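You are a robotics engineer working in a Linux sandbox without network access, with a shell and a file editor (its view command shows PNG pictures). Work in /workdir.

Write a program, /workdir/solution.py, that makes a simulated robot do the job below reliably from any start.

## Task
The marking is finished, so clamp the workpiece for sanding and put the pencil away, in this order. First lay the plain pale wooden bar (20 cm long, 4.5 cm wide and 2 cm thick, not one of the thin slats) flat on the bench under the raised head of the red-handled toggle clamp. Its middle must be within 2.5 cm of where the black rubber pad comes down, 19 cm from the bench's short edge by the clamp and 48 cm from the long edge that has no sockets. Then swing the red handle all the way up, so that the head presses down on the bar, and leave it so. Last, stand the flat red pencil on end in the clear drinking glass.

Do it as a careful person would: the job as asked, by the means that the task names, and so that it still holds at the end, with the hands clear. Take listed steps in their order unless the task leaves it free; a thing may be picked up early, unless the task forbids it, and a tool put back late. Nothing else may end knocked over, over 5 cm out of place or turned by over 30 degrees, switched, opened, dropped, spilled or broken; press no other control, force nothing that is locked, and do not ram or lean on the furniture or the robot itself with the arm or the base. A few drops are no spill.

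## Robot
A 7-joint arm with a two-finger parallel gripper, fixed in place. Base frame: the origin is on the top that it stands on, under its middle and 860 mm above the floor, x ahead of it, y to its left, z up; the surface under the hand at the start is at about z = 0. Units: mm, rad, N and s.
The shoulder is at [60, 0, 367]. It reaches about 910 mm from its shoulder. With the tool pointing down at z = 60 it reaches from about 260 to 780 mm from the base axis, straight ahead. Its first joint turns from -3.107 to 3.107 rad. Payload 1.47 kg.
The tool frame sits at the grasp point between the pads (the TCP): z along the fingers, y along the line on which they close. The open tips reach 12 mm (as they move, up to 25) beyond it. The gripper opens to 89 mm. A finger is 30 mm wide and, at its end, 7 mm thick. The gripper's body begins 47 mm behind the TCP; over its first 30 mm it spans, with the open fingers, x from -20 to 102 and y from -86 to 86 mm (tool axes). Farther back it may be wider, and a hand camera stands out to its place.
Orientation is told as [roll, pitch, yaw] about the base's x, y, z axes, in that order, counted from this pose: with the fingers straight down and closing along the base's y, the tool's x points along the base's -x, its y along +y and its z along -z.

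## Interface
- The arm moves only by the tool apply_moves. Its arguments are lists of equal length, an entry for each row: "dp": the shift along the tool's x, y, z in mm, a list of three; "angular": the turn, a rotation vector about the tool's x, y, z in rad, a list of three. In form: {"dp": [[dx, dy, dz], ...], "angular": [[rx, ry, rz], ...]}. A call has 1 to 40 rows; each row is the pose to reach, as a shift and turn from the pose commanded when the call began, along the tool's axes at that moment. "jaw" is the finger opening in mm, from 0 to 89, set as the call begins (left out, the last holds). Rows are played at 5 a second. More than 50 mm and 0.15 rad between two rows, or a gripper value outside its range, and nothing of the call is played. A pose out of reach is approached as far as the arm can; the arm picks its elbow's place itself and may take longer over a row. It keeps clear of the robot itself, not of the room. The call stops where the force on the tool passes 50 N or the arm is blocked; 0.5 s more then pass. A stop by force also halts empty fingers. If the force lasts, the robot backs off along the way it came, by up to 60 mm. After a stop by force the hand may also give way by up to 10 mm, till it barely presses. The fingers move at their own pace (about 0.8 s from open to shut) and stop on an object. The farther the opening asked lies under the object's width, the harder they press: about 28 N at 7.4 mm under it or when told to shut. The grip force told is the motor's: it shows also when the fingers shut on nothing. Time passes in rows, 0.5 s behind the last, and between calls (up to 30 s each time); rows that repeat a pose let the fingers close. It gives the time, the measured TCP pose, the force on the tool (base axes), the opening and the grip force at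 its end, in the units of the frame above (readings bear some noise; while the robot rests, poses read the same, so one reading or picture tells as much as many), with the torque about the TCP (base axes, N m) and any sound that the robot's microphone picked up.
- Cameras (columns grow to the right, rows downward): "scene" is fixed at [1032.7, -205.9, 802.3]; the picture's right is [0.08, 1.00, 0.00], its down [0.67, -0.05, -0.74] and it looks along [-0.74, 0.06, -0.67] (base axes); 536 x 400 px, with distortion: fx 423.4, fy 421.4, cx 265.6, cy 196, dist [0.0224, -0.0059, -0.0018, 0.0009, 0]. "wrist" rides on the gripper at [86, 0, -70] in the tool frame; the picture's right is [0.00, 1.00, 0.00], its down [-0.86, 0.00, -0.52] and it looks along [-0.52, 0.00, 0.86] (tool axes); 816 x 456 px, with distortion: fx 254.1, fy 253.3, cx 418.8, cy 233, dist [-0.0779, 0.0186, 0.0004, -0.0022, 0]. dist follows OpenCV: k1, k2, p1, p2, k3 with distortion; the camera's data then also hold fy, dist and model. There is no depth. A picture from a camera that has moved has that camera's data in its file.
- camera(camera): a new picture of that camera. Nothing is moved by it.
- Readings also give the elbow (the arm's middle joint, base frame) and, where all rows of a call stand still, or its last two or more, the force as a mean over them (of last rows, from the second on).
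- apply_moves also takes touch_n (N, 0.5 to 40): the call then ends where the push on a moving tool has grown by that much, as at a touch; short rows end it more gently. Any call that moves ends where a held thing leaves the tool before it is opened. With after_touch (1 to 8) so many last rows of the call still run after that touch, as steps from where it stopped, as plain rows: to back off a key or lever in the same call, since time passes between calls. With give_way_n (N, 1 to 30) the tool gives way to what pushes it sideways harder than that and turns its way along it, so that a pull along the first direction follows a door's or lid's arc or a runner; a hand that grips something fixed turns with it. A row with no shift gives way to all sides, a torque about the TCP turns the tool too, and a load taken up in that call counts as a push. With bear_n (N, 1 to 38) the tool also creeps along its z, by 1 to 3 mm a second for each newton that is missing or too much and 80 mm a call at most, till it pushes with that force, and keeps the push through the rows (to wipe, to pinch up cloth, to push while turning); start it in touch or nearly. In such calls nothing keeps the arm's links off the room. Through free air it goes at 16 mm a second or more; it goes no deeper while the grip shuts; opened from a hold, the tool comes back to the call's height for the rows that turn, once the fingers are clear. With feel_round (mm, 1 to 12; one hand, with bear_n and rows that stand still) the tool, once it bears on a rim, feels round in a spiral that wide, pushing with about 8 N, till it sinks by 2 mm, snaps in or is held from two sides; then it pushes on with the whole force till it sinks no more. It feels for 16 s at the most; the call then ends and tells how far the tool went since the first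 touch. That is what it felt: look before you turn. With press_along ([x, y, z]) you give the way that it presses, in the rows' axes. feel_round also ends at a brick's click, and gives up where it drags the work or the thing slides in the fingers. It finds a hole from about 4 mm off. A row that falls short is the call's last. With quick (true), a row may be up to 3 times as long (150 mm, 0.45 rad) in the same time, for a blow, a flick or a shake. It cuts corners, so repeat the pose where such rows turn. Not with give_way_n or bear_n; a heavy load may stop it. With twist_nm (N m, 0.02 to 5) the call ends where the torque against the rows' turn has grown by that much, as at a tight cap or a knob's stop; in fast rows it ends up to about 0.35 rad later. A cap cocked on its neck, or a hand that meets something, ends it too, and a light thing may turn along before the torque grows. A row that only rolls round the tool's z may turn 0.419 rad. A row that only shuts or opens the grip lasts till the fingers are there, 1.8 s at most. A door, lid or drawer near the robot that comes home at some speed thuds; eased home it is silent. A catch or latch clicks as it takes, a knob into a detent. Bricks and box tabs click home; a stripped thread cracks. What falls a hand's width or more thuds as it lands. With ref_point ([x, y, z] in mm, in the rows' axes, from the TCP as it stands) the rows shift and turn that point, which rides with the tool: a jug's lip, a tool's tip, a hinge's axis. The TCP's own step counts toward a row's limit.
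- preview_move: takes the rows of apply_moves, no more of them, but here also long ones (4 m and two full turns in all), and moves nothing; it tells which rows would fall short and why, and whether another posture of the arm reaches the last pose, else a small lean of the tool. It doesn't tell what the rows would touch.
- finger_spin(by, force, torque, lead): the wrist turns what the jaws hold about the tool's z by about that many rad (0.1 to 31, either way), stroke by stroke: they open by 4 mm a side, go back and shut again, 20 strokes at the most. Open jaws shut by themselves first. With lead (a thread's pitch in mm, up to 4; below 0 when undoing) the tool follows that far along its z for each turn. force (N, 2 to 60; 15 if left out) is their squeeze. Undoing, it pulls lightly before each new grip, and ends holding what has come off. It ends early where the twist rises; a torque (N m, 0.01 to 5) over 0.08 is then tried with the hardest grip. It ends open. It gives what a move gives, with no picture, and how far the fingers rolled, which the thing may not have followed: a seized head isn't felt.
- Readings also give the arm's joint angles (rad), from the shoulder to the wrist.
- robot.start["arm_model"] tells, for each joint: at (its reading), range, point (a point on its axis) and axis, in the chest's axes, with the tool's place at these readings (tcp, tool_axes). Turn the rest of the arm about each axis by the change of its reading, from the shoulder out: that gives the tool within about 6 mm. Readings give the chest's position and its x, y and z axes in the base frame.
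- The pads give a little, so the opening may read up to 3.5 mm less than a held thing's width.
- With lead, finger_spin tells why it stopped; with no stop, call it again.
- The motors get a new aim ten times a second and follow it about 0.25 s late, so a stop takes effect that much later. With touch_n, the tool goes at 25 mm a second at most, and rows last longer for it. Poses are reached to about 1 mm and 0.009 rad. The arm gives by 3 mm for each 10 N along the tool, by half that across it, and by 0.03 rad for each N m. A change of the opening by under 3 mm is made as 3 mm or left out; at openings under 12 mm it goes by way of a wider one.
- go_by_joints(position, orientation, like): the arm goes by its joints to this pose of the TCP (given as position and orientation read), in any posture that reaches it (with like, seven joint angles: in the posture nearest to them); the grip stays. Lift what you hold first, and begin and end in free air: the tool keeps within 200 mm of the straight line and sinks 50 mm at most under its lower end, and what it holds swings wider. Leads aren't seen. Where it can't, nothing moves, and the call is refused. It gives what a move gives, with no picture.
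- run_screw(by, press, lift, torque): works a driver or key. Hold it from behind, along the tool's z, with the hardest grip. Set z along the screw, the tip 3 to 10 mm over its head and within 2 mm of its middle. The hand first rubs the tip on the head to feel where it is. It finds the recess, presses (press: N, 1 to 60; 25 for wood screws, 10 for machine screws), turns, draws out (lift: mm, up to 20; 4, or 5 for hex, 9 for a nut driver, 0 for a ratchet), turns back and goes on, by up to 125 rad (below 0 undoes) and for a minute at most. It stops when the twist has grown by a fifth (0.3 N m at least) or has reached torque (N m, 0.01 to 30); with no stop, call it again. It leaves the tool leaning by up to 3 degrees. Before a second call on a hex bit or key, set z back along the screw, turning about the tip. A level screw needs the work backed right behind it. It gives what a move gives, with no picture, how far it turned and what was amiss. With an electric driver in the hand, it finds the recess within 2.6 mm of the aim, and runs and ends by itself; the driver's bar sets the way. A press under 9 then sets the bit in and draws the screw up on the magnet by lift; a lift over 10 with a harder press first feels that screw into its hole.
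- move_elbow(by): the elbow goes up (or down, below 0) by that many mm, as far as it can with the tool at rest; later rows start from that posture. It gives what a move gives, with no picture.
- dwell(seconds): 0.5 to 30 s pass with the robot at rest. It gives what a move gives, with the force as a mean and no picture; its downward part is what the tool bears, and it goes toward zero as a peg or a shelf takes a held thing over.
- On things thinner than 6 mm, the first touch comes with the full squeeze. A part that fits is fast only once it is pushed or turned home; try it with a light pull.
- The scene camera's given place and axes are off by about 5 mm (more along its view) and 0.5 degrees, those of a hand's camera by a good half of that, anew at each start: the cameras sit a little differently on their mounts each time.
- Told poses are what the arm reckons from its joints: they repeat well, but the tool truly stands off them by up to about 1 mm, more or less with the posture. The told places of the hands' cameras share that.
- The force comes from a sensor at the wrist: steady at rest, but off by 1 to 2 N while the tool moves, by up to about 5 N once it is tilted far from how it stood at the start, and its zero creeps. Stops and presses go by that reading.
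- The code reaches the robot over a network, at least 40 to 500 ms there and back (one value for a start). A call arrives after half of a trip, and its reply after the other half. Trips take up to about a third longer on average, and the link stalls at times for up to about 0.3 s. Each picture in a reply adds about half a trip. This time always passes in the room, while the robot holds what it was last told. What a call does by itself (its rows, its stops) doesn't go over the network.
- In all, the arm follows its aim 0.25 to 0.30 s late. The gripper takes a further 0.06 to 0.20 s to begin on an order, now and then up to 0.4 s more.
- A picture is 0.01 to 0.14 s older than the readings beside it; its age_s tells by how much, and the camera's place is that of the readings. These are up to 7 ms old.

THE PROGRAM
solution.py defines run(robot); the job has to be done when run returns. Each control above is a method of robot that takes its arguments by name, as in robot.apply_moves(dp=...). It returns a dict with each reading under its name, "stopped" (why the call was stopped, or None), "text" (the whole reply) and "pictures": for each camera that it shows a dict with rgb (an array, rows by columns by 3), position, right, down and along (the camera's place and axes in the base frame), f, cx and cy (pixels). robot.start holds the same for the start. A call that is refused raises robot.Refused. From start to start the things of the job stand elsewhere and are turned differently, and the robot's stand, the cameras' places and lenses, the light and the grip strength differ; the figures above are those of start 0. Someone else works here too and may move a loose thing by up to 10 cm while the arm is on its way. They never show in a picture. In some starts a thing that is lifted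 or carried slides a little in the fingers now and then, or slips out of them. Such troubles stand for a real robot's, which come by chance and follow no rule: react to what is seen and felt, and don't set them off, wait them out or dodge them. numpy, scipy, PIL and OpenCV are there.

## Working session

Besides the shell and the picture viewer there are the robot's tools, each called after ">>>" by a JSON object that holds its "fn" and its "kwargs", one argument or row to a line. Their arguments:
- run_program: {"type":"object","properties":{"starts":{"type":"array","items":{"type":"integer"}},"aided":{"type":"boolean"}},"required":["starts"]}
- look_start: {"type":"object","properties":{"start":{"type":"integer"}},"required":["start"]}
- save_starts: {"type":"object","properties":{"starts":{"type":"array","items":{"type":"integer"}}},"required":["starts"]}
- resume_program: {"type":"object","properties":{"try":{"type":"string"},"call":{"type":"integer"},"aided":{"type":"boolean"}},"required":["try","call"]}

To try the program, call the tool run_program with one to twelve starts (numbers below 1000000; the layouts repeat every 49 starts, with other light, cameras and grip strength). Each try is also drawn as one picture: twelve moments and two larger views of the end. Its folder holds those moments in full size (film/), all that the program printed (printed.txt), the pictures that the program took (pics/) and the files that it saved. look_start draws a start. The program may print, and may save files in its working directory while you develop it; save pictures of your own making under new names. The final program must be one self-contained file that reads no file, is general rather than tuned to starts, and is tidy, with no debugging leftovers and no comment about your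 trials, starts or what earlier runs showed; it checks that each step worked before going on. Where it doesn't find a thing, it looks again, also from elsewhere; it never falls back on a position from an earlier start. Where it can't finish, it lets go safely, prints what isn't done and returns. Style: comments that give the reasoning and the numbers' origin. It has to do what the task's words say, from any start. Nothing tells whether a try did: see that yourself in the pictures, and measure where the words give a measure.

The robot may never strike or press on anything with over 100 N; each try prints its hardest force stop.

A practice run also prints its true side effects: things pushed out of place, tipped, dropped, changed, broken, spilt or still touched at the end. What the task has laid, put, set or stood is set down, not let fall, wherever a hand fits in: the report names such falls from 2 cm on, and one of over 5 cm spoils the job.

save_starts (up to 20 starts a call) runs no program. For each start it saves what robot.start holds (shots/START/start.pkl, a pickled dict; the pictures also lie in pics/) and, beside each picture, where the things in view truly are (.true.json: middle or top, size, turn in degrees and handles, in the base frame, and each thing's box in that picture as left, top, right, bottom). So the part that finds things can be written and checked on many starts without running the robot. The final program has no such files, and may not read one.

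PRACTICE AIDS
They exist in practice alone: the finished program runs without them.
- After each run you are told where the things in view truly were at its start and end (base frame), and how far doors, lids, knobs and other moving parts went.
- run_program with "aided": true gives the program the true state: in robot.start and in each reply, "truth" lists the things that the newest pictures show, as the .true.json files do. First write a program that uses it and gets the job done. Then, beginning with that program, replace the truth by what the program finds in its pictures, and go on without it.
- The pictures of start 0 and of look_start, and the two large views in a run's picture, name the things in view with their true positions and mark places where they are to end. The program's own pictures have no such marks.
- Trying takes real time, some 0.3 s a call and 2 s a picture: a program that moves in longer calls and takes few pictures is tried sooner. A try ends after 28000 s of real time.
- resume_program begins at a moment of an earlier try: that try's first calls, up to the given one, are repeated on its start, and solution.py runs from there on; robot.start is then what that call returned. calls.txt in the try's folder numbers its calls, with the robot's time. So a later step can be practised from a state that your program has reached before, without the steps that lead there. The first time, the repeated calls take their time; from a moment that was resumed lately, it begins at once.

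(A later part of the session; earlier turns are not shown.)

>>> {"fn": "run_program", "kwargs": {
  "starts": [1,8,14,15,22,25],
  "aided": true
}}

```text
start 1: the program ran to its end; ended at 185 s after 131 calls; force stops 0; side effects: none; picture: runs/007_start1/film.png
truly, at the start (base frame, mm): burnt-ended scribe strip middle [472.0, 184.0, 10.0], turned -135.0 degrees; toggle clamp lever middle [751.0, 182.0, 80.0], turned to -0.0 degrees (shut 0.0, open 55.0); carpenter pencil middle [508.0, 525.0, 4.0], turned -60.0 degrees; tumbler middle [320.0, 277.0, 46.0], turned -111.0 degrees; countertop template strip middle [392.0, 173.0, 3.0], turned -135.0 degrees
truly, at the end (base frame, mm): burnt-ended scribe strip middle [679.0, 255.0, 9.0], turned -135.0 degrees; toggle clamp lever middle [723.0, 210.0, 83.0], turned to 54.1 degrees (shut 0.0, open 55.0); carpenter pencil middle [590.0, 554.0, 4.0], turned -60.0 degrees; tumbler middle [320.0, 277.0, 46.0], turned -111.0 degrees
truly, parts that move: toggle clamp lever turns from 0 (shut) to 55 (open) degrees: -0 at the start, -0 to 54.1 on the way, 54.1 at the end; outlet test button slides from 0 (shut) to 3 (open) mm: -0 at the start, -0 to -0 on the way, -0 at the end; outlet reset button slides from 0 (shut) to 3 (open) mm: -0 at the start, -0 to -0 on the way, -0 at the end; glue gun switch slides from 0 (shut) to 12 (open) mm: 0 at the start, 0 to 0 on the way, 0 at the end; hot glue gun trigger turns from 0 (shut) to 18 (open) degrees: -0 at the start, -0 to -0 on the way, -0 at the end; glue gun pack release button slides from 0 (shut) to 3 (open) mm: -0 at the start, -0 to -0 on the way, -0 at the end; sander pack release button slides from 0 (shut) to 3 (open) mm: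 -0 at the start, -0 to -0 on the way, -0 at the end; sander switch slides from 0 (shut) to 14 (open) mm: 0 at the start, 0 to 0 on the way, 0 at the end
take_pencil: the pencil has been moved
take_pencil: no way that is in reach and clear
take_pencil: no way that is in reach and clear
take_pencil: no way that is in reach and clear
take_pencil: no way that is in reach and clear
take_pencil: no way that is in reach and clear
take_pencil: no way that is in reach and clear
take_pencil: no way that is in reach and clear
Giving up: take_pencil didn't succeed in 8 attempts
Not done: standing the pencil in the glass
cpu 15

start 8: the program ran to its end; ended at 239 s after 145 calls; force stops 0; side effects: none; picture: runs/007_start8/film.png
truly, at the start (base frame, mm): burnt-ended scribe strip middle [416.0, 149.0, 10.0], turned 135.0 degrees; fitter's bench top top [-255.0, 382.0, 0.0], turned 135.0 degrees; toggle clamp lever middle [182.0, -256.0, 80.0], turned to -0.0 degrees (shut 0.0, open 55.0); carpenter pencil middle [330.0, 71.0, 4.0], turned -55.0 degrees; tumbler middle [86.0, 499.0, 46.0], turned -52.0 degrees; short drawer pull middle [164.0, -462.0, 10.0], turned -135.0 degrees; pull tray middle [141.0, -438.0, 20.0], turned -135.0 degrees; short drawer pull middle [137.0, -433.0, 10.0], turned -135.0 degrees; short drawer pull middle [108.0, -404.0, 10.0], turned -135.0 degrees
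truly, at the end (base frame, mm): burnt-ended scribe strip middle [256.0, -184.0, 9.0], turned 135.0 degrees; fitter's bench top top [-255.0, 382.0, 0.0], turned 135.0 degrees; toggle clamp lever middle [210.0, -228.0, 83.0], turned to 54.1 degrees (shut 0.0, open 55.0); carpenter pencil middle [106.0, 517.0, 80.0], turned 42.0 degrees; tumbler middle [86.0, 499.0, 46.0], turned -52.0 degrees; countertop template strip middle [120.0, 290.0, 3.0], turned 135.0 degrees; screwdriver bit middle [-61.0, 315.0, 19.0], turned to 0.0 degrees (shut 0.0, open 360.0); screwdriver direction switch middle [-117.0, 354.0, 42.0], slid to 8.0 (shut 0.0, open 16.0); push-start screwdriver middle [-152.0, 375.0, 19.0], turned -38.0 degrees
truly, parts that move: toggle clamp lever turns from 0 (shut) to 55 (open) degrees: -0 at the start, -0 to 54.1 on the way, 54.1 at the end; screwdriver bit turns from 0 (shut) to 360 (open) degrees: 0 at the start, 0 to 0 on the way, 0 at the end; cordless drill trigger turns from 0 (shut) to 18 (open) degrees: -0 at the start, -0 to -0 on the way, -0 at the end; screwdriver direction switch slides from 0 (shut) to 16 (open) mm: 8 at the start, 8 to 8 on the way, 8 at the end; left cleat screw slides from 0 (shut) to 17 (open) mm: 0 at the start, 0 to 0 on the way, 0 at the end
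take_pencil: the fingers didn't close on the pencil
take_pencil: stopped in row 6: the held thing left the tool; the commanded pose is now the measured one
{'name': 'carpenter pencil', 'centre': [106.0, 517.0, 80.0], 'size': [145.0, 14.0, 7.0], 'yaw': 42.0, 'tilt': 67, 'foot_top_z': [12.0, 148.0]}
The job is done.
cpu 10

start 14: the program ran to its end; ended at 220 s after 148 calls; force stops 0; side effects: none; picture: runs/007_start14/film.png
truly, at the start (base frame, mm): burnt-ended scribe strip middle [445.0, -111.0, 10.0], turned -90.0 degrees; toggle clamp lever middle [403.0, 10.0, 80.0], turned to -0.0 degrees (shut 0.0, open 55.0); carpenter pencil middle [196.0, -294.0, 4.0], turned 66.0 degrees; tumbler middle [10.0, -439.0, 46.0], turned -67.0 degrees; short drawer pull middle [561.0, 142.0, 10.0], turned 0.0 degrees; pull tray middle [560.0, 110.0, 20.0], turned 0.0 degrees; short drawer pull middle [560.0, 103.0, 10.0], turned 0.0 degrees; short drawer pull middle [559.0, 61.0, 10.0], turned 0.0 degrees
truly, at the end (base frame, mm): burnt-ended scribe strip middle [301.0, 10.0, 9.0], turned -90.0 degrees; toggle clamp lever middle [363.0, 10.0, 83.0], turned to 54.1 degrees (shut 0.0, open 55.0); carpenter pencil middle [-18.0, -432.0, 83.0], turned -15.0 degrees; tumbler middle [10.0, -439.0, 46.0], turned -67.0 degrees; screwdriver bit middle [170.0, -566.0, 19.0], turned to 0.0 degrees (shut 0.0, open 360.0); screwdriver direction switch middle [182.0, -633.0, 42.0], slid to 8.0 (shut 0.0, open 16.0)
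truly, parts that move: toggle clamp lever turns from 0 (shut) to 55 (open) degrees: -0 at the start, -0 to 54.2 on the way, 54.1 at the end; outlet test button slides from 0 (shut) to 3 (open) mm: -0 at the start, -0 to -0 on the way, -0 at the end; outlet reset button slides from 0 (shut) to 3 (open) mm: -0 at the start, -0 to -0 on the way, -0 at the end; hot glue gun trigger turns from 0 (shut) to 18 (open) degrees: -0 at the start, -0 to -0 on the way, -0 at the end; screwdriver bit turns from 0 (shut) to 360 (open) degrees: 0 at the start, 0 to 0 on the way, 0 at the end; glue gun switch slides from 0 (shut) to 12 (open) mm: 0 at the start, 0 to 0 on the way, 0 at the end; left cleat screw slides from 0 (shut) to 17 (open) mm: 0 at the start, 0 to 0 on the way, 0 at the end; screwdriver direction switch slides from 0 (shut) to 16 (open) mm: 8 at the start, 8 to 8 on the way, 8 at the end
lay_bar: the bar has been moved
lay_bar: stopped in row 5: the held thing left the tool; the commanded pose is now the measured one
{'name': 'carpenter pencil', 'centre': [-18.0, -432.0, 83.0], 'size': [145.0, 14.0, 7.0], 'yaw': -15.0, 'tilt': 74, 'foot_top_z': [12.0, 153.0]}
The job is done.
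cpu 22

start 15: the program ran to its end; ended at 217 s after 136 calls; force stops 0; side effects: none; picture: runs/007_start15/film.png
truly, at the start (base frame, mm): burnt-ended scribe strip middle [656.0, 426.0, 10.0], turned -135.0 degrees; fitter's bench top top [184.0, -255.0, 0.0], turned -135.0 degrees; toggle clamp lever middle [822.0, 182.0, 80.0], turned to -0.0 degrees (shut 0.0, open 55.0); carpenter pencil middle [492.0, 408.0, 4.0], turned -92.0 degrees; tumbler middle [235.0, 249.0, 46.0], turned -63.0 degrees; countertop template strip middle [479.0, 190.0, 3.0], turned -135.0 degrees
truly, at the end (base frame, mm): burnt-ended scribe strip middle [750.0, 255.0, 9.0], turned -135.0 degrees; fitter's bench top top [184.0, -255.0, 0.0], turned -135.0 degrees; toggle clamp lever middle [794.0, 211.0, 83.0], turned to 54.1 degrees (shut 0.0, open 55.0); carpenter pencil middle [206.0, 240.0, 83.0], turned -162.0 degrees; tumbler middle [235.0, 249.0, 46.0], turned -63.0 degrees; countertop template strip middle [479.0, 190.0, 3.0], turned -135.0 degrees; screwdriver bit middle [250.0, -61.0, 19.0], turned to 0.0 degrees (shut 0.0, open 360.0); screwdriver direction switch middle [212.0, -117.0, 42.0], slid to 8.0 (shut 0.0, open 16.0)
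truly, parts that move: toggle clamp lever turns from 0 (shut) to 55 (open) degrees: -0 at the start, -0 to 54.1 on the way, 54.1 at the end; screwdriver bit turns from 0 (shut) to 360 (open) degrees: 0 at the start, 0 to 0 on the way, 0 at the end; screwdriver direction switch slides from 0 (shut) to 16 (open) mm: 8 at the start, 8 to 8 on the way, 8 at the end; glue gun switch slides from 0 (shut) to 12 (open) mm: 0 at the start, 0 to 0 on the way, 0 at the end; hot glue gun trigger turns from 0 (shut) to 18 (open) degrees: -0 at the start, -0 to -0 on the way, -0 at the end; sander pack release button slides from 0 (shut) to 3 (open) mm: -0 at the start, -0 to -0 on the way, -0 at the end; glue gun pack release button slides from 0 (shut) to 3 (open) mm: -0 at the start, -0 to -0 on the way, -0 at the end; outlet reset button slides from 0 (shut) to 3 (open) mm: -0 at the start, -0 to -0 on the way, -0 at the end
lay_bar: stopped in row 3: the held thing left the tool; the commanded pose is now the measured one
take_pencil: the fingers didn't close on the pencil
  #120 stand_pencil/begin/travel go_by_joints REFUSED it found no way there; nothing moved
  #122 stand_pencil/begin/travel go_by_joints REFUSED it found no way there; nothing moved
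  #124 stand_pencil/begin/travel go_by_joints REFUSED it found no way there; nothing moved
{'name': 'carpenter pencil', 'centre': [206.0, 240.0, 83.0], 'size': [145.0, 14.0, 7.0], 'yaw': -162.0, 'tilt': 76, 'foot_top_z': [12.0, 154.0]}
The job is done.
cpu 12

start 22: the program ran to its end; ended at 188 s after 105 calls; force stops 0; side effects: none; picture: runs/007_start22/film.png
truly, at the start (base frame, mm): burnt-ended scribe strip middle [342.0, 29.0, 10.0], turned -45.0 degrees; fitter's bench top top [785.0, -346.0, 0.0], turned -45.0 degrees; toggle clamp lever middle [348.0, 292.0, 80.0], turned to -0.0 degrees (shut 0.0, open 55.0); carpenter pencil middle [404.0, 116.0, 4.0], turned 67.0 degrees; tumbler middle [577.0, -424.0, 46.0], turned -170.0 degrees; countertop template strip middle [570.0, -95.0, 3.0], turned -45.0 degrees
truly, at the end (base frame, mm): burnt-ended scribe strip middle [277.0, 219.0, 9.0], turned -45.0 degrees; fitter's bench top top [785.0, -346.0, 0.0], turned -45.0 degrees; toggle clamp lever middle [320.0, 264.0, 83.0], turned to 54.1 degrees (shut 0.0, open 55.0); carpenter pencil middle [587.0, -436.0, 71.0], turned -51.0 degrees; tumbler middle [577.0, -424.0, 46.0], turned -170.0 degrees; screwdriver direction switch middle [647.0, -319.0, 42.0], slid to 8.0 (shut 0.0, open 16.0); screwdriver bit middle [591.0, -280.0, 19.0], turned to 0.0 degrees (shut 0.0, open 360.0); push-start screwdriver middle [682.0, -339.0, 19.0], turned 142.0 degrees; left cleat screw middle [742.0, -234.0, 46.0], slid to 0.0 (shut 0.0, open 17.0); screwdriver cell middle [768.0, -394.0, 19.0], turned 147.0 degrees; middle cleat screw middle [817.0, -314.0, 46.0], slid to 0.0 (shut 0.0, open 17.0); island cleat middle [817.0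, -314.0, 19.0], turned -47.0 degrees; spare sanding plate middle [817.0, -505.0, 2.0], turned -38.0 degrees; countertop template strip middle [570.0, -95.0, 3.0], turned -45.0 degrees; right cleat screw middle [892.0, -395.0, 29.0], slid to 17.2 (shut 0.0, open 17.0); sander pack release button middle [921.0, -238.0, 128.0], slid to -0.0 (shut 0.0, open 3.0)
truly, parts that move: toggle clamp lever turns from 0 (shut) to 55 (open) degrees: -0 at the start, -0 to 54.2 on the way, 54.1 at the end; screwdriver bit turns from 0 (shut) to 360 (open) degrees: 0 at the start, 0 to 0 on the way, 0 at the end; screwdriver direction switch slides from 0 (shut) to 16 (open) mm: 8 at the start, 8 to 8 on the way, 8 at the end; glue gun switch slides from 0 (shut) to 12 (open) mm: 0 at the start, 0 to 0 on the way, 0 at the end; hot glue gun trigger turns from 0 (shut) to 18 (open) degrees: -0 at the start, -0 to -0 on the way, -0 at the end; outlet test button slides from 0 (shut) to 3 (open) mm: -0 at the start, -0 to -0 on the way, -0 at the end; outlet reset button slides from 0 (shut) to 3 (open) mm: -0 at the start, -0 to -0 on the way, -0 at the end; left cleat screw slides from 0 (shut) to 17 (open) mm: 0 at the start, 0 to 0 on the way, 0 at the end
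lay_bar: the bar has been moved
{'name': 'carpenter pencil', 'centre': [587.0, -436.0, 71.0], 'size': [145.0, 14.0, 7.0], 'yaw': -51.0, 'tilt': 52, 'foot_top_z': [12.0, 131.0]}
The job is done.
cpu 15

start 25: the program ran to its end; ended at 153 s after 94 calls; force stops 0; side effects: none; picture: runs/007_start25/film.png
truly, at the start (base frame, mm): burnt-ended scribe strip middle [330.0, -678.0, 10.0], turned 135.0 degrees; fitter's bench top top [-325.0, -113.0, 0.0], turned 135.0 degrees; toggle clamp lever middle [111.0, -751.0, 80.0], turned to -0.0 degrees (shut 0.0, open 55.0); carpenter pencil middle [444.0, -485.0, 4.0], turned -82.0 degrees; tumbler middle [18.0, -193.0, 46.0], turned -133.0 degrees; countertop template strip middle [120.0, -410.0, 3.0], turned 135.0 degrees
truly, at the end (base frame, mm): burnt-ended scribe strip middle [184.0, -680.0, 9.0], turned 135.0 degrees; fitter's bench top top [-325.0, -113.0, 0.0], turned 135.0 degrees; toggle clamp lever middle [140.0, -723.0, 83.0], turned to 54.0 degrees (shut 0.0, open 55.0); carpenter pencil middle [13.0, -178.0, 72.0], turned -66.0 degrees; tumbler middle [18.0, -193.0, 46.0], turned -133.0 degrees; screwdriver bit middle [-132.0, -180.0, 19.0], turned to 0.0 degrees (shut 0.0, open 360.0); countertop template strip middle [120.0, -410.0, 3.0], turned 135.0 degrees; screwdriver direction switch middle [-188.0, -141.0, 42.0], slid to 8.0 (shut 0.0, open 16.0); push-start screwdriver middle [-223.0, -120.0, 19.0], turned -38.0 degrees
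truly, parts that move: toggle clamp lever turns from 0 (shut) to 55 (open) degrees: -0 at the start, -0 to 54 on the way, 54 at the end; outlet test button slides from 0 (shut) to 3 (open) mm: -0 at the start, -0 to -0 on the way, -0 at the end; outlet reset button slides from 0 (shut) to 3 (open) mm: -0 at the start, -0 to -0 on the way, -0 at the end; screwdriver bit turns from 0 (shut) to 360 (open) degrees: 0 at the start, 0 to 0 on the way, 0 at the end; screwdriver direction switch slides from 0 (shut) to 16 (open) mm: 8 at the start, 8 to 8 on the way, 8 at the end; left cleat screw slides from 0 (shut) to 17 (open) mm: 0 at the start, 0 to 0 on the way, 0 at the end; glue gun switch slides from 0 (shut) to 12 (open) mm: 0 at the start, 0 to 0 on the way, 0 at the end; middle cleat screw slides from 0 (shut) to 17 (open) mm: 0 at the start, 0 to 0 on the way, 0 at the end
  #92 stand_pencil/inspect_glass/look_down_on/begin/travel go_by_joints REFUSED it found no way there; nothing moved
{'name': 'carpenter pencil', 'centre': [13.0, -178.0, 72.0], 'size': [145.0, 14.0, 7.0], 'yaw': -66.0, 'tilt': 52, 'foot_top_z': [12.0, 131.0]}
The job is done.
cpu 8
```

```bash
cd /workdir; ls; ls dev runs; wc -l dev/*.py
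```

```text
dev
pics
runs
shots
solution.py
start0
dev:
a.png
b.png
build.sh
common.py
p0_head.py
p1_robot.py
p2_truth.py
p3_job.py
p9_log.py
sc0.png
sc12.png
sc24.png
sheet.py
t_ik.py
t_plan.py
tab.py
wr0.png
wr12.png
wr24.png
x_base.py

runs:
003_start0
004_start0
005_start0
005_start16
005_start28
006_start0
006_start2
007_start1
007_start14
007_start15
007_start22
007_start25
007_start8
   45 dev/common.py
  115 dev/p0_head.py
  359 dev/p1_robot.py
   16 dev/p2_truth.py
  536 dev/p3_job.py
   40 dev/p9_log.py
   12 dev/sheet.py
    9 dev/t_ik.py
   16 dev/t_plan.py
   11 dev/tab.py
   35 dev/x_base.py
 1194 total
```

```bash
cd /workdir; cat dev/p0_head.py dev/p1_robot.py
```

```text
"""Clamp the wooden bar under the toggle clamp, then stand the pencil in the glass.

Everything is found in the pictures: first roughly from high up, then again from close by just
before it is touched. Grips and ways are chosen among many candidates by reach and clearance,
heights are felt, and each step is checked before the next begins.

Units are mm, rad and N. Places are in the base frame unless a comment says otherwise. The
clamp's frame has its origin on the bench under the lever's pivot, u along the pivot's axis
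(toward the bench's middle) and v from the head toward the handle (toward the sockets).
"""
import itertools
from collections import namedtuple

import cv2
import numpy as np
from scipy.optimize import minimize
from scipy.spatial.transform import Rotation

UP = np.array([0.0, 0.0, 1.0])
TOOL_DOWN = np.diag([-1.0, 1.0, -1.0])  # the tool's axes at orientation [0, 0, 0]

# Sizes of the things: the bar's are the task's, the others are measured in the pictures.
BAR_LENGTH, BAR_WIDTH, BAR_HEIGHT = 200.0, 45.0, 19.0
PENCIL_RED, PENCIL_POINT, PENCIL_WIDTH, PENCIL_HEIGHT = 130.0, 15.0, 14.0, 7.0
GLASS_RADIUS, GLASS_HEIGHT, GLASS_FLOOR = 39.0, 92.0, 12.0
PIVOT_HEIGHT = 42.0
HANDLE_DOWN, HANDLE_UP = np.radians(35.0), np.radians(90.0)  # the handle's angle over level
# The head is 80 mm long and level when shut, so in the clamp's frame the pad lands here. That is
# the task's spot, 19 cm from the short edge and 48 cm from the long one.
PAD_SPOT = np.array([0.0, -80.0, 0.0])

Place = namedtuple("Place", "x y yaw")


class GiveUp(Exception):
    """The job can't be carried on."""


class Retry(Exception):
    """A step went wrong in a way that a new look and a new attempt may mend."""


class NoWay(Retry):
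    """None of the ways that were considered is both in reach and clear."""


# ------------------------------------------------------------------------------------ geometry

def heading(angle):
    """Level unit vector(s) at this angle."""
    angle = np.asarray(angle, float)
    return np.stack([np.cos(angle), np.sin(angle), np.zeros_like(angle)], -1)


def turn(axis, angle):
    """Rotation matrix (or matrices, for an array of angles) about a unit axis."""
    x, y, z = axis
    cross = np.array([[0, -z, y], [z, 0, -x], [-y, x, 0]])
    angle = np.asarray(angle, float)[..., None, None]
    return np.eye(3) + np.sin(angle) * cross + (1 - np.cos(angle)) * (cross @ cross)


def wrap(angle, period=2 * np.pi):
    return (angle + period / 2) % period - period / 2


def to_base(place, local):
    """Points given in a thing's own frame, in the base frame."""
    return np.asarray(local, float) @ turn(UP, place.yaw).T + (place.x, place.y, 0.0)


def to_local(place, points):
    return (np.asarray(points, float) - (place.x, place.y, 0.0)) @ turn(UP, place.yaw)


def middle(place):
    return np.array([place.x, place.y, 0.0])


def apart(a, b):
    return float(np.hypot(a.x - b.x, a.y - b.y))


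def tool_axes(yaw, lean=0.0):
    """Axes of a tool with its camera toward yaw and its tips swung that way by lean."""
    return turn(UP, yaw) @ turn((0, 1, 0), -lean) @ np.diag([1.0, -1.0, -1.0])


def lever_point(angle, along, across=0.0, side=0.0):
    """A point of the lever in the clamp's frame: along the handle, toward the head, along u."""
    c, s = np.cos(angle), np.sin(angle)
    return np.array([side, along * c - across * s, PIVOT_HEIGHT + along * s + across * c])


def between(a, b, count):
    """count poses, evenly spaced, from just after pose a up to pose b."""
    share = np.arange(1, count + 1)[:, None] / count
    spin = Rotation.from_matrix(a[1].T @ b[1]).as_rotvec()
    return list(zip(a[0] + share * (b[0] - a[0]),
                    a[1] @ Rotation.from_rotvec(share * spin).as_matrix()))


def angle_between(axes_a, axes_b):
    return float(np.arccos(np.clip((np.trace(axes_a.T @ axes_b) - 1) / 2, -1, 1)))


def shifted(pose, shift):
    return pose[0] + shift, pose[1]


def backed(pose, distance):
    """The pose drawn back along the fingers."""
    return shifted(pose, -distance * pose[1][:, 2])


# ------------------------------------------------------------------------ the robot's own shape

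FINGER_HALF_WIDTH = 15.0


def tip_reach(opening):
    """How far the tips stand beyond the TCP: they ride on 55 mm links, from 12 mm out to 25."""
    return np.sqrt(55.0 ** 2 - (opening / 2 - 9.0) ** 2) - 30.0


def tip_drop(opening, lean):
    """How far the lowest finger corner of a leaning tool lies under the TCP."""
    return tip_reach(opening) * np.cos(lean) + FINGER_HALF_WIDTH * abs(np.sin(lean))


def finger_balls(opening):
    """Balls (x, y, z, radius; tool frame) that fill the fingers from their tips to the pads' top."""
    tip = tip_reach(opening)
    return np.array([(x, side * (opening / 2 + radius), tip - back, radius)
                     for side in (-1, 1) for x, back, radius in
                     ((-11, 4, 4), (0, 4, 4), (11, 4, 4), (-9, 20, 6), (9, 20, 6))])


def palm_balls(opening):
    """Balls that fill the knuckles, the tapered body, the camera on its stalk and the wrist."""
    tip = tip_reach(opening)
    balls = [(92, 0, -78, 26), (62, 0, -102, 17), (0, 0, -165, 42), (0, 0, -205, 44),
             (0, 0, -250, 48)]
    for side in (-1, 1):
        balls += [(0, side * (opening / 2 + 12), tip - 42, 15),
                  (0, side * (opening / 2 + 28), tip - 68, 15),
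                  (0, side * 22, -68, 22), (0, side * 30, -95, 29), (0, side * 18, -128, 38)]
    return np.array(balls, float)


def rod_balls(start, end, radius, count):
    return np.c_[np.linspace(start, end, count), np.full(count, radius)]


def placed(balls, positions, axes):
    """Tool-frame balls at one or many poses of the tool."""
    centres = positions[..., None, :] + balls[:, :3] @ np.swapaxes(axes, -1, -2)
    radii = np.broadcast_to(balls[:, 3:], centres.shape[:-1] + (1,))
    return np.concatenate([centres, radii], -1)


class Kinematics:
    """The arm's model from robot.start, for many postures at once."""

    def __init__(self, start):
        model, chest = start["arm_model"], np.array(start["chest position"])
        self.at = np.array(model["at"])
        self.low, self.high = np.array(model["range"]).T
        self.points = np.array(model["point"]) + chest
        self.axes = np.array(model["axis"])
        self.axes /= np.linalg.norm(self.axes, axis=1)[:, None]
        self.tcp = np.array(model["tcp"]) + chest
        self.tool = Rotation.from_matrix(np.array(model["tool_axes"]).T).as_matrix()
        self.shoulder = self.points[0]

    def forward(self, q):
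        """The tool's position and axes, and each joint's point and axis."""
        spin = np.broadcast_to(np.eye(3), q.shape[:-1] + (3, 3))
        shift = np.zeros(q.shape[:-1] + (3,))
        points, axes = [], []
        for i in range(7):
            points.append(spin @ self.points[i] + shift)
            axes.append(spin @ self.axes[i])
            spin = spin @ turn(self.axes[i], q[..., i] - self.at[i])
            shift = points[-1] - spin @ self.points[i]
        return spin @ self.tcp + shift, spin @ self.tool, np.stack(points, -2), np.stack(axes, -2)

    def inverse(self, positions, axes, q, steps):
        """Damped least squares from the postures q; gives the postures and which ones arrived."""
        lever = 250.0  # mm that weigh as much as one radian
        for step in range(steps + 1):
            at, tool, points, spins = self.forward(q)
            twist = Rotation.from_matrix(axes @ np.swapaxes(tool, 1, 2)).as_rotvec()
            error = np.c_[(positions - at) / lever, twist]
            if step == steps:
                return q, np.linalg.norm(error, axis=1) < 0.012
            rates = np.concatenate([np.cross(spins, at[:, None] - points) / lever, spins], -1)
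            solve = rates @ np.linalg.inv(np.swapaxes(rates, 1, 2) @ rates + 1e-3 * np.eye(6))
            # The spare joint keeps the others off their ends, and else the elbow up.
            wish = np.maximum(self.low + 0.5 - q, 0) - np.maximum(q - self.high + 0.5, 0)
            wish[:, 2] -= 0.2 * q[:, 2]
            wish *= 0.6 * min(1.0, (steps - 1 - step) / 3)
            rest = error - np.einsum("nji,nj->ni", rates, wish)
            change = wish + np.einsum("nij,nj->ni", solve, rest)
            change /= np.maximum(1, np.abs(change).max(1, keepdims=True) / 0.4)
            q = np.clip(q + change, self.low + 0.05, self.high - 0.05)

    def seeds(self, position, axes):
        """Elbow-up postures that face the wrist's place, with the hand rolled various ways."""
        wrist = position - 200 * axes[:, 2] - self.shoulder
        facing = np.arctan2(wrist[1], wrist[0])
        return [[facing, 0.4, 0, 1.8, 0, 1.0, roll] for roll in (-2.3, 0.0, 2.3)] + \
               [[facing - 0.7 * way, 0.6, way, 1.8, -0.5 * way, 1.0, -2.3 * way] for way in (-1, 1)]

    def strain(self, q):
        """A cost for joints near their ends, an arm nearly straight and an elbow swung aside."""
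        room = np.minimum(q - self.low, self.high - q)
        straight = np.maximum(1.15 - q[..., 3], 0) / 0.4  # the arm is straight at 0.4 rad
        return ((np.maximum(0.4 - room, 0) / 0.25) ** 2).sum(-1) + straight ** 2 + 0.3 * q[..., 2] ** 2

    def link_balls(self, points):
        """Balls that fill the arm from the elbow to the wrist (links are about 11 cm thick)."""
        share = np.linspace(0, 1, 5)[:, None]
        centres = points[..., 3:4, :] * (1 - share) + points[..., 5:6, :] * share
        return np.concatenate([centres, np.full(centres.shape[:-1] + (1,), 58.0)], -1)


# ------------------------------------------------------------------------------ what is in the way

# An upright box with a level outline that is swollen by `swell`, so it can be a cylinder too.
Block = namedtuple("Block", "place half_x half_y bottom top swell")


def box(frame, low, high):
    x, y, _ = to_base(frame, (np.array(low) + high) / 2)
    return Block(Place(x, y, frame.yaw), (high[0] - low[0]) / 2, (high[1] - low[1]) / 2,
                 low[2], high[2], 0.0)


def cylinder(x, y, radius, top):
    return Block(Place(x, y, 0.0), 0.0, 0.0, 0.0, top, radius)


# The robot's stand, measured in the scene pictures: plate, round foot, column and post.
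STAND = [box(Place(0, 0, 0), (-132, -128, 65), (132, 228, 105)), cylinder(0, 0, 140, 70),
         cylinder(60, 0, 50, 330), cylinder(-95, 180, 32, 1100)]

# The bench's fittings as keep-out boxes in the clamp's frame, measured in the pictures.
FITTINGS = [((-25, -35, 0), (25, 35, 6)), ((-12, -23, 0), (12, 23, 68)),  # clamp: foot, cheeks
            ((-178, 68, 0), (-23, 292, 42)),       # red tray
            ((108, 100, 0), (252, 240, 50)),       # charger
            ((250, 130, 0), (420, 250, 30)),       # its cord
            ((340, 185, 0), (420, 250, 130)),      # socket
            ((290, 250, 0), (1700, 340, 175)),     # back board
            ((-200, 335, 0), (580, 800, 370)),     # hood behind the bench
            ((380, 270, 0), (900, 400, 1200)),     # cable that hangs from above
            ((505, 15, 0), (635, 245, 220)),       # glue gun
            ((690, 50, 0), (870, 250, 190)),       # sander
            ((595, -135, 0), (930, -15, 55)),      # cleat with screws
            ((555, -235, 0), (800, -150, 48)),     # screwdriver
            ((880, -560, 0), (1700, 250, 220))]    # tools on the bench's other half


def lever_blocks(clamp, angle, spots):
    """Cubes round points of the lever, each given as (along, across, half size)."""
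    return [box(clamp, lever_point(angle, along, across) - half, lever_point(angle, along, across) + half)
            for along, across, half in spots]


def head_blocks(clamp, angle):
    return lever_blocks(clamp, angle, [(0, 35, 9), (0, 58, 9), (2, 80, 12), (-18, 80, 11)])


def handle_blocks(clamp, angle):
    return lever_blocks(clamp, angle, [(along, 0, 11) for along in (40, 65, 90, 113)])


def clearance(balls, blocks):
    """The least gap between the blocks and the balls (..., n, 4); below 0 they overlap."""
    x, y, z, radius = np.moveaxis(balls.astype(np.float32), -1, 0)
    least = np.full(balls.shape[:-2], 1e3, np.float32)
    for block in blocks:
        c, s = float(np.cos(block.place.yaw)), float(np.sin(block.place.yaw))
        dx, dy = x - float(block.place.x), y - float(block.place.y)
        out_x = np.abs(dx * c + dy * s) - block.half_x
        out_y = np.abs(dy * c - dx * s) - block.half_y
        level = np.sqrt(np.maximum(out_x, 0) ** 2 + np.maximum(out_y, 0) ** 2) - block.swell
        height = np.maximum(np.maximum(z - block.top, block.bottom - z), 0)
        gap = np.sqrt(np.maximum(level, 0) ** 2 + height ** 2) - radius
        least = np.minimum(least, gap.min(-1))
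    return least


def over_bench(balls):
    return (balls[..., 2] - balls[..., 3]).min(-1)


def crowding(gap):
    """A cost for a gap: none from 30 mm on, and forbidding under the 4 mm that the cameras miss by."""
    return np.where(gap < 4, np.inf, 4 * (np.maximum(30 - gap, 0) / 26) ** 3)


def path_crowding(path, opening, blocks, load=None):
    """The crowding of the hand, and of what it holds, along a list of poses."""
    positions, axes = map(np.array, zip(*path))
    palm = placed(palm_balls(opening), positions, axes)
    rest = finger_balls(opening) if load is None else np.r_[finger_balls(opening), load]
    gap = min(clearance(palm, blocks).min(), over_bench(palm).min(),
              clearance(placed(rest, positions, axes), blocks).min())
    return float(crowding(gap))


# -------------------------------------------------------------------------------------- moving

# A candidate: its cost so far, the poses that the tool is to run through, and what it stands for.
Option = namedtuple("Option", "cost path choice")


class Arm:
    """The robot's controls in base-frame poses, with its last readings."""

    def __init__(self, robot):
        self.robot = robot
        self.model = Kinematics(robot.start)
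        self.load = None  # tool-frame balls that fill what the hand holds
        self.note(robot.start)

    def note(self, reply):
        axes = Rotation.from_euler("xyz", reply["orientation"]).as_matrix() @ TOOL_DOWN
        self.pose = (np.array(reply["position"], float), axes)
        self.q = np.array(reply["joint angles"], float)
        self.opening = float(reply["gripper_width"])
        self.force = np.array(reply["contact_force"], float)
        return reply["stopped"]

    def rows(self, poses):
        position, axes = self.pose
        return dict(dp=[(axes.T @ (p - position)).tolist() for p, _ in poses],
                    angular=[Rotation.from_matrix(axes.T @ a).as_rotvec().tolist() for _, a in poses])

    def reaches(self, path):
        """Whether the robot itself expects to get through these poses from where it stands."""
        some = [path[i] for i in np.unique(np.linspace(0, len(path) - 1, 40).round().astype(int))]
        return "would fall short" not in self.robot.preview_move(**self.rows(some))

    def move(self, *poses, step=25.0, **settings):
        """Straight lines through the poses, at step mm a row. Gives why it stopped, or None."""
        rows, last = [], self.pose
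        for pose in poses:
            count = max(np.linalg.norm(pose[0] - last[0]) / step, angle_between(last[1], pose[1]) / 0.1)
            rows += between(last, pose, max(1, int(np.ceil(count))))
            last = pose
        for first in range(0, len(rows), 40):
            batch = rows[first:first + 40]
            stopped = self.note(self.robot.apply_moves(**self.rows(batch), **settings))
            if stopped:
                return stopped
            # A pose out of reach isn't reported as a stop. Under load the arm gives 0.3 mm a newton.
            if np.linalg.norm(self.pose[0] - batch[-1][0]) > 5 + 0.4 * np.linalg.norm(self.force):
                return "the arm fell short"
        return None

    def must_move(self, *poses, **settings):
        stopped = self.move(*poses, **settings)
        if stopped:
            raise Retry(stopped)

    def set_jaw(self, opening):
        self.move(self.pose, jaw=float(opening))

    def feel_down(self, lowest, push):
        """Sink till something pushes back, at most to this height. Tells whether something did."""
        position, axes = self.pose
        stopped = self.move((np.r_[position[:2], lowest], axes), step=2.0, touch_n=push)
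        if stopped and "force" not in stopped:
            raise Retry(stopped)
        return bool(stopped)

    def rank(self, options, blocks, stay=False):
        """The options that the arm can run through, best first, each with the posture to begin in.

        With stay, only the posture that the arm has now is considered."""
        options = sorted((o for o in options if np.isfinite(o.cost)), key=lambda o: o.cost)[:400]
        if not options:
            return []
        seeds = [[self.q] + ([] if stay else self.model.seeds(*o.path[0])) for o in options]
        owner = np.repeat(np.arange(len(options)), len(seeds[0]))
        q = np.concatenate(seeds)
        cost = np.array([options[i].cost for i in owner])
        worst = np.zeros(len(q))
        for k in range(max(len(o.path) for o in options)):
            poses = [options[i].path[min(k, len(options[i].path) - 1)] for i in owner]
            before = q
            q, arrived = self.model.inverse(*map(np.array, zip(*poses)), q, 5 if k else 30)
            if k == 0:
                first = q
                cost = cost + 0.05 * np.abs(q - self.q).sum(1)
            else:
                arrived &= np.abs(q - before).max(1) < 0.9
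            links = self.model.link_balls(self.model.forward(q)[2])
            gap = np.minimum(clearance(links, blocks), over_bench(links))
            worst = np.maximum(worst, self.model.strain(q) + crowding(gap))
            keep = arrived & np.isfinite(worst)
            owner, q, first, cost, worst = (a[keep] for a in (owner, q, first, cost, worst))
            if not len(q):
                return []
        ranked = {}
        for i in np.argsort(cost + worst):
            ranked.setdefault(owner[i], (options[owner[i]]._replace(cost=cost[i] + worst[i]), first[i]))
        return list(ranked.values())

    def posture_gap(self, q, blocks):
        positions, axes, points, _ = self.model.forward(q)
        hand = [finger_balls(self.opening), palm_balls(self.opening)]
        hand = placed(np.concatenate(hand + ([] if self.load is None else [self.load])), positions, axes)
        balls = np.concatenate([hand, self.model.link_balls(points)], -2)
        return np.minimum(clearance(balls, blocks), over_bench(balls))

    def joint_route(self, goal, blocks):
        """Postures from here to goal: straight, or by way of the nearest posture that stays clear."""
        wanted = min(35.0, self.posture_gap(np.array([self.q, goal]), blocks).min() - 3)
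        random = np.random.default_rng(0)
        spread = np.linspace(0, 1, 500)[:, None] * (0.5, 0.7, 0.3, 0.7, 0.6, 0.8, 0.5)
        share = random.uniform(0.2, 0.8, (500, 1))
        vias = self.q + share * (goal - self.q) + spread * random.normal(size=(500, 7))
        for via in np.clip(vias, self.model.low + 0.15, self.model.high - 0.15):
            way = np.r_[np.linspace(self.q, via, 25), np.linspace(via, goal, 25)]
            if self.posture_gap(way, blocks).min() >= wanted:
                return [via, goal] if (via != vias[0]).any() else [goal]
        raise NoWay("no clear way for the arm")

    def travel(self, pose, goal, blocks):
        """Go through free air to a pose, and arrive in the posture goal.

        The hops are short, so that the arm stays near the way that was checked."""
        last = self.q
        hops = []
        for via in self.joint_route(goal, blocks):
            count = int(np.ceil(np.abs((via - last) * (1, 1, 1, 1, 0.7, 0.7, 0.4)).max() / 0.7))
            hops += list(np.linspace(last, via, max(count, 1) + 1)[1:])
            last = via
        for q in hops:
            position, axes = pose if q is hops[-1] else self.model.forward(q)[:2]
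            orientation = Rotation.from_matrix(axes @ TOOL_DOWN).as_euler("xyz")
            try:
                reply = self.robot.go_by_joints(position=position.tolist(), like=q.tolist(),
                                                orientation=orientation.tolist())
            except self.robot.Refused as refusal:
                if self.move((position, axes), step=30.0):
                    raise NoWay(f"the arm can't get there ({refusal})")
            else:
                if self.note(reply):
                    raise Retry(reply["stopped"])

    def begin(self, options, blocks):
        """Travel to the first pose of the best option that the robot can run through; give it."""
        trouble, trips, standing_at = "no way that is in reach and clear", 0, None
        for option, posture in self.rank(options, blocks)[:30]:
            if standing_at is None or np.abs(posture - standing_at).max() > 0.05:
                trips += 1
                if trips > 4:
                    break
                standing_at = None
                try:
                    self.travel(option.path[0], posture, blocks)
                except NoWay as failure:
                    trouble = str(failure)
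                    continue
                standing_at = posture
            if len(option.path) == 1 or self.reaches(option.path):
                return option
        raise NoWay(trouble)
```

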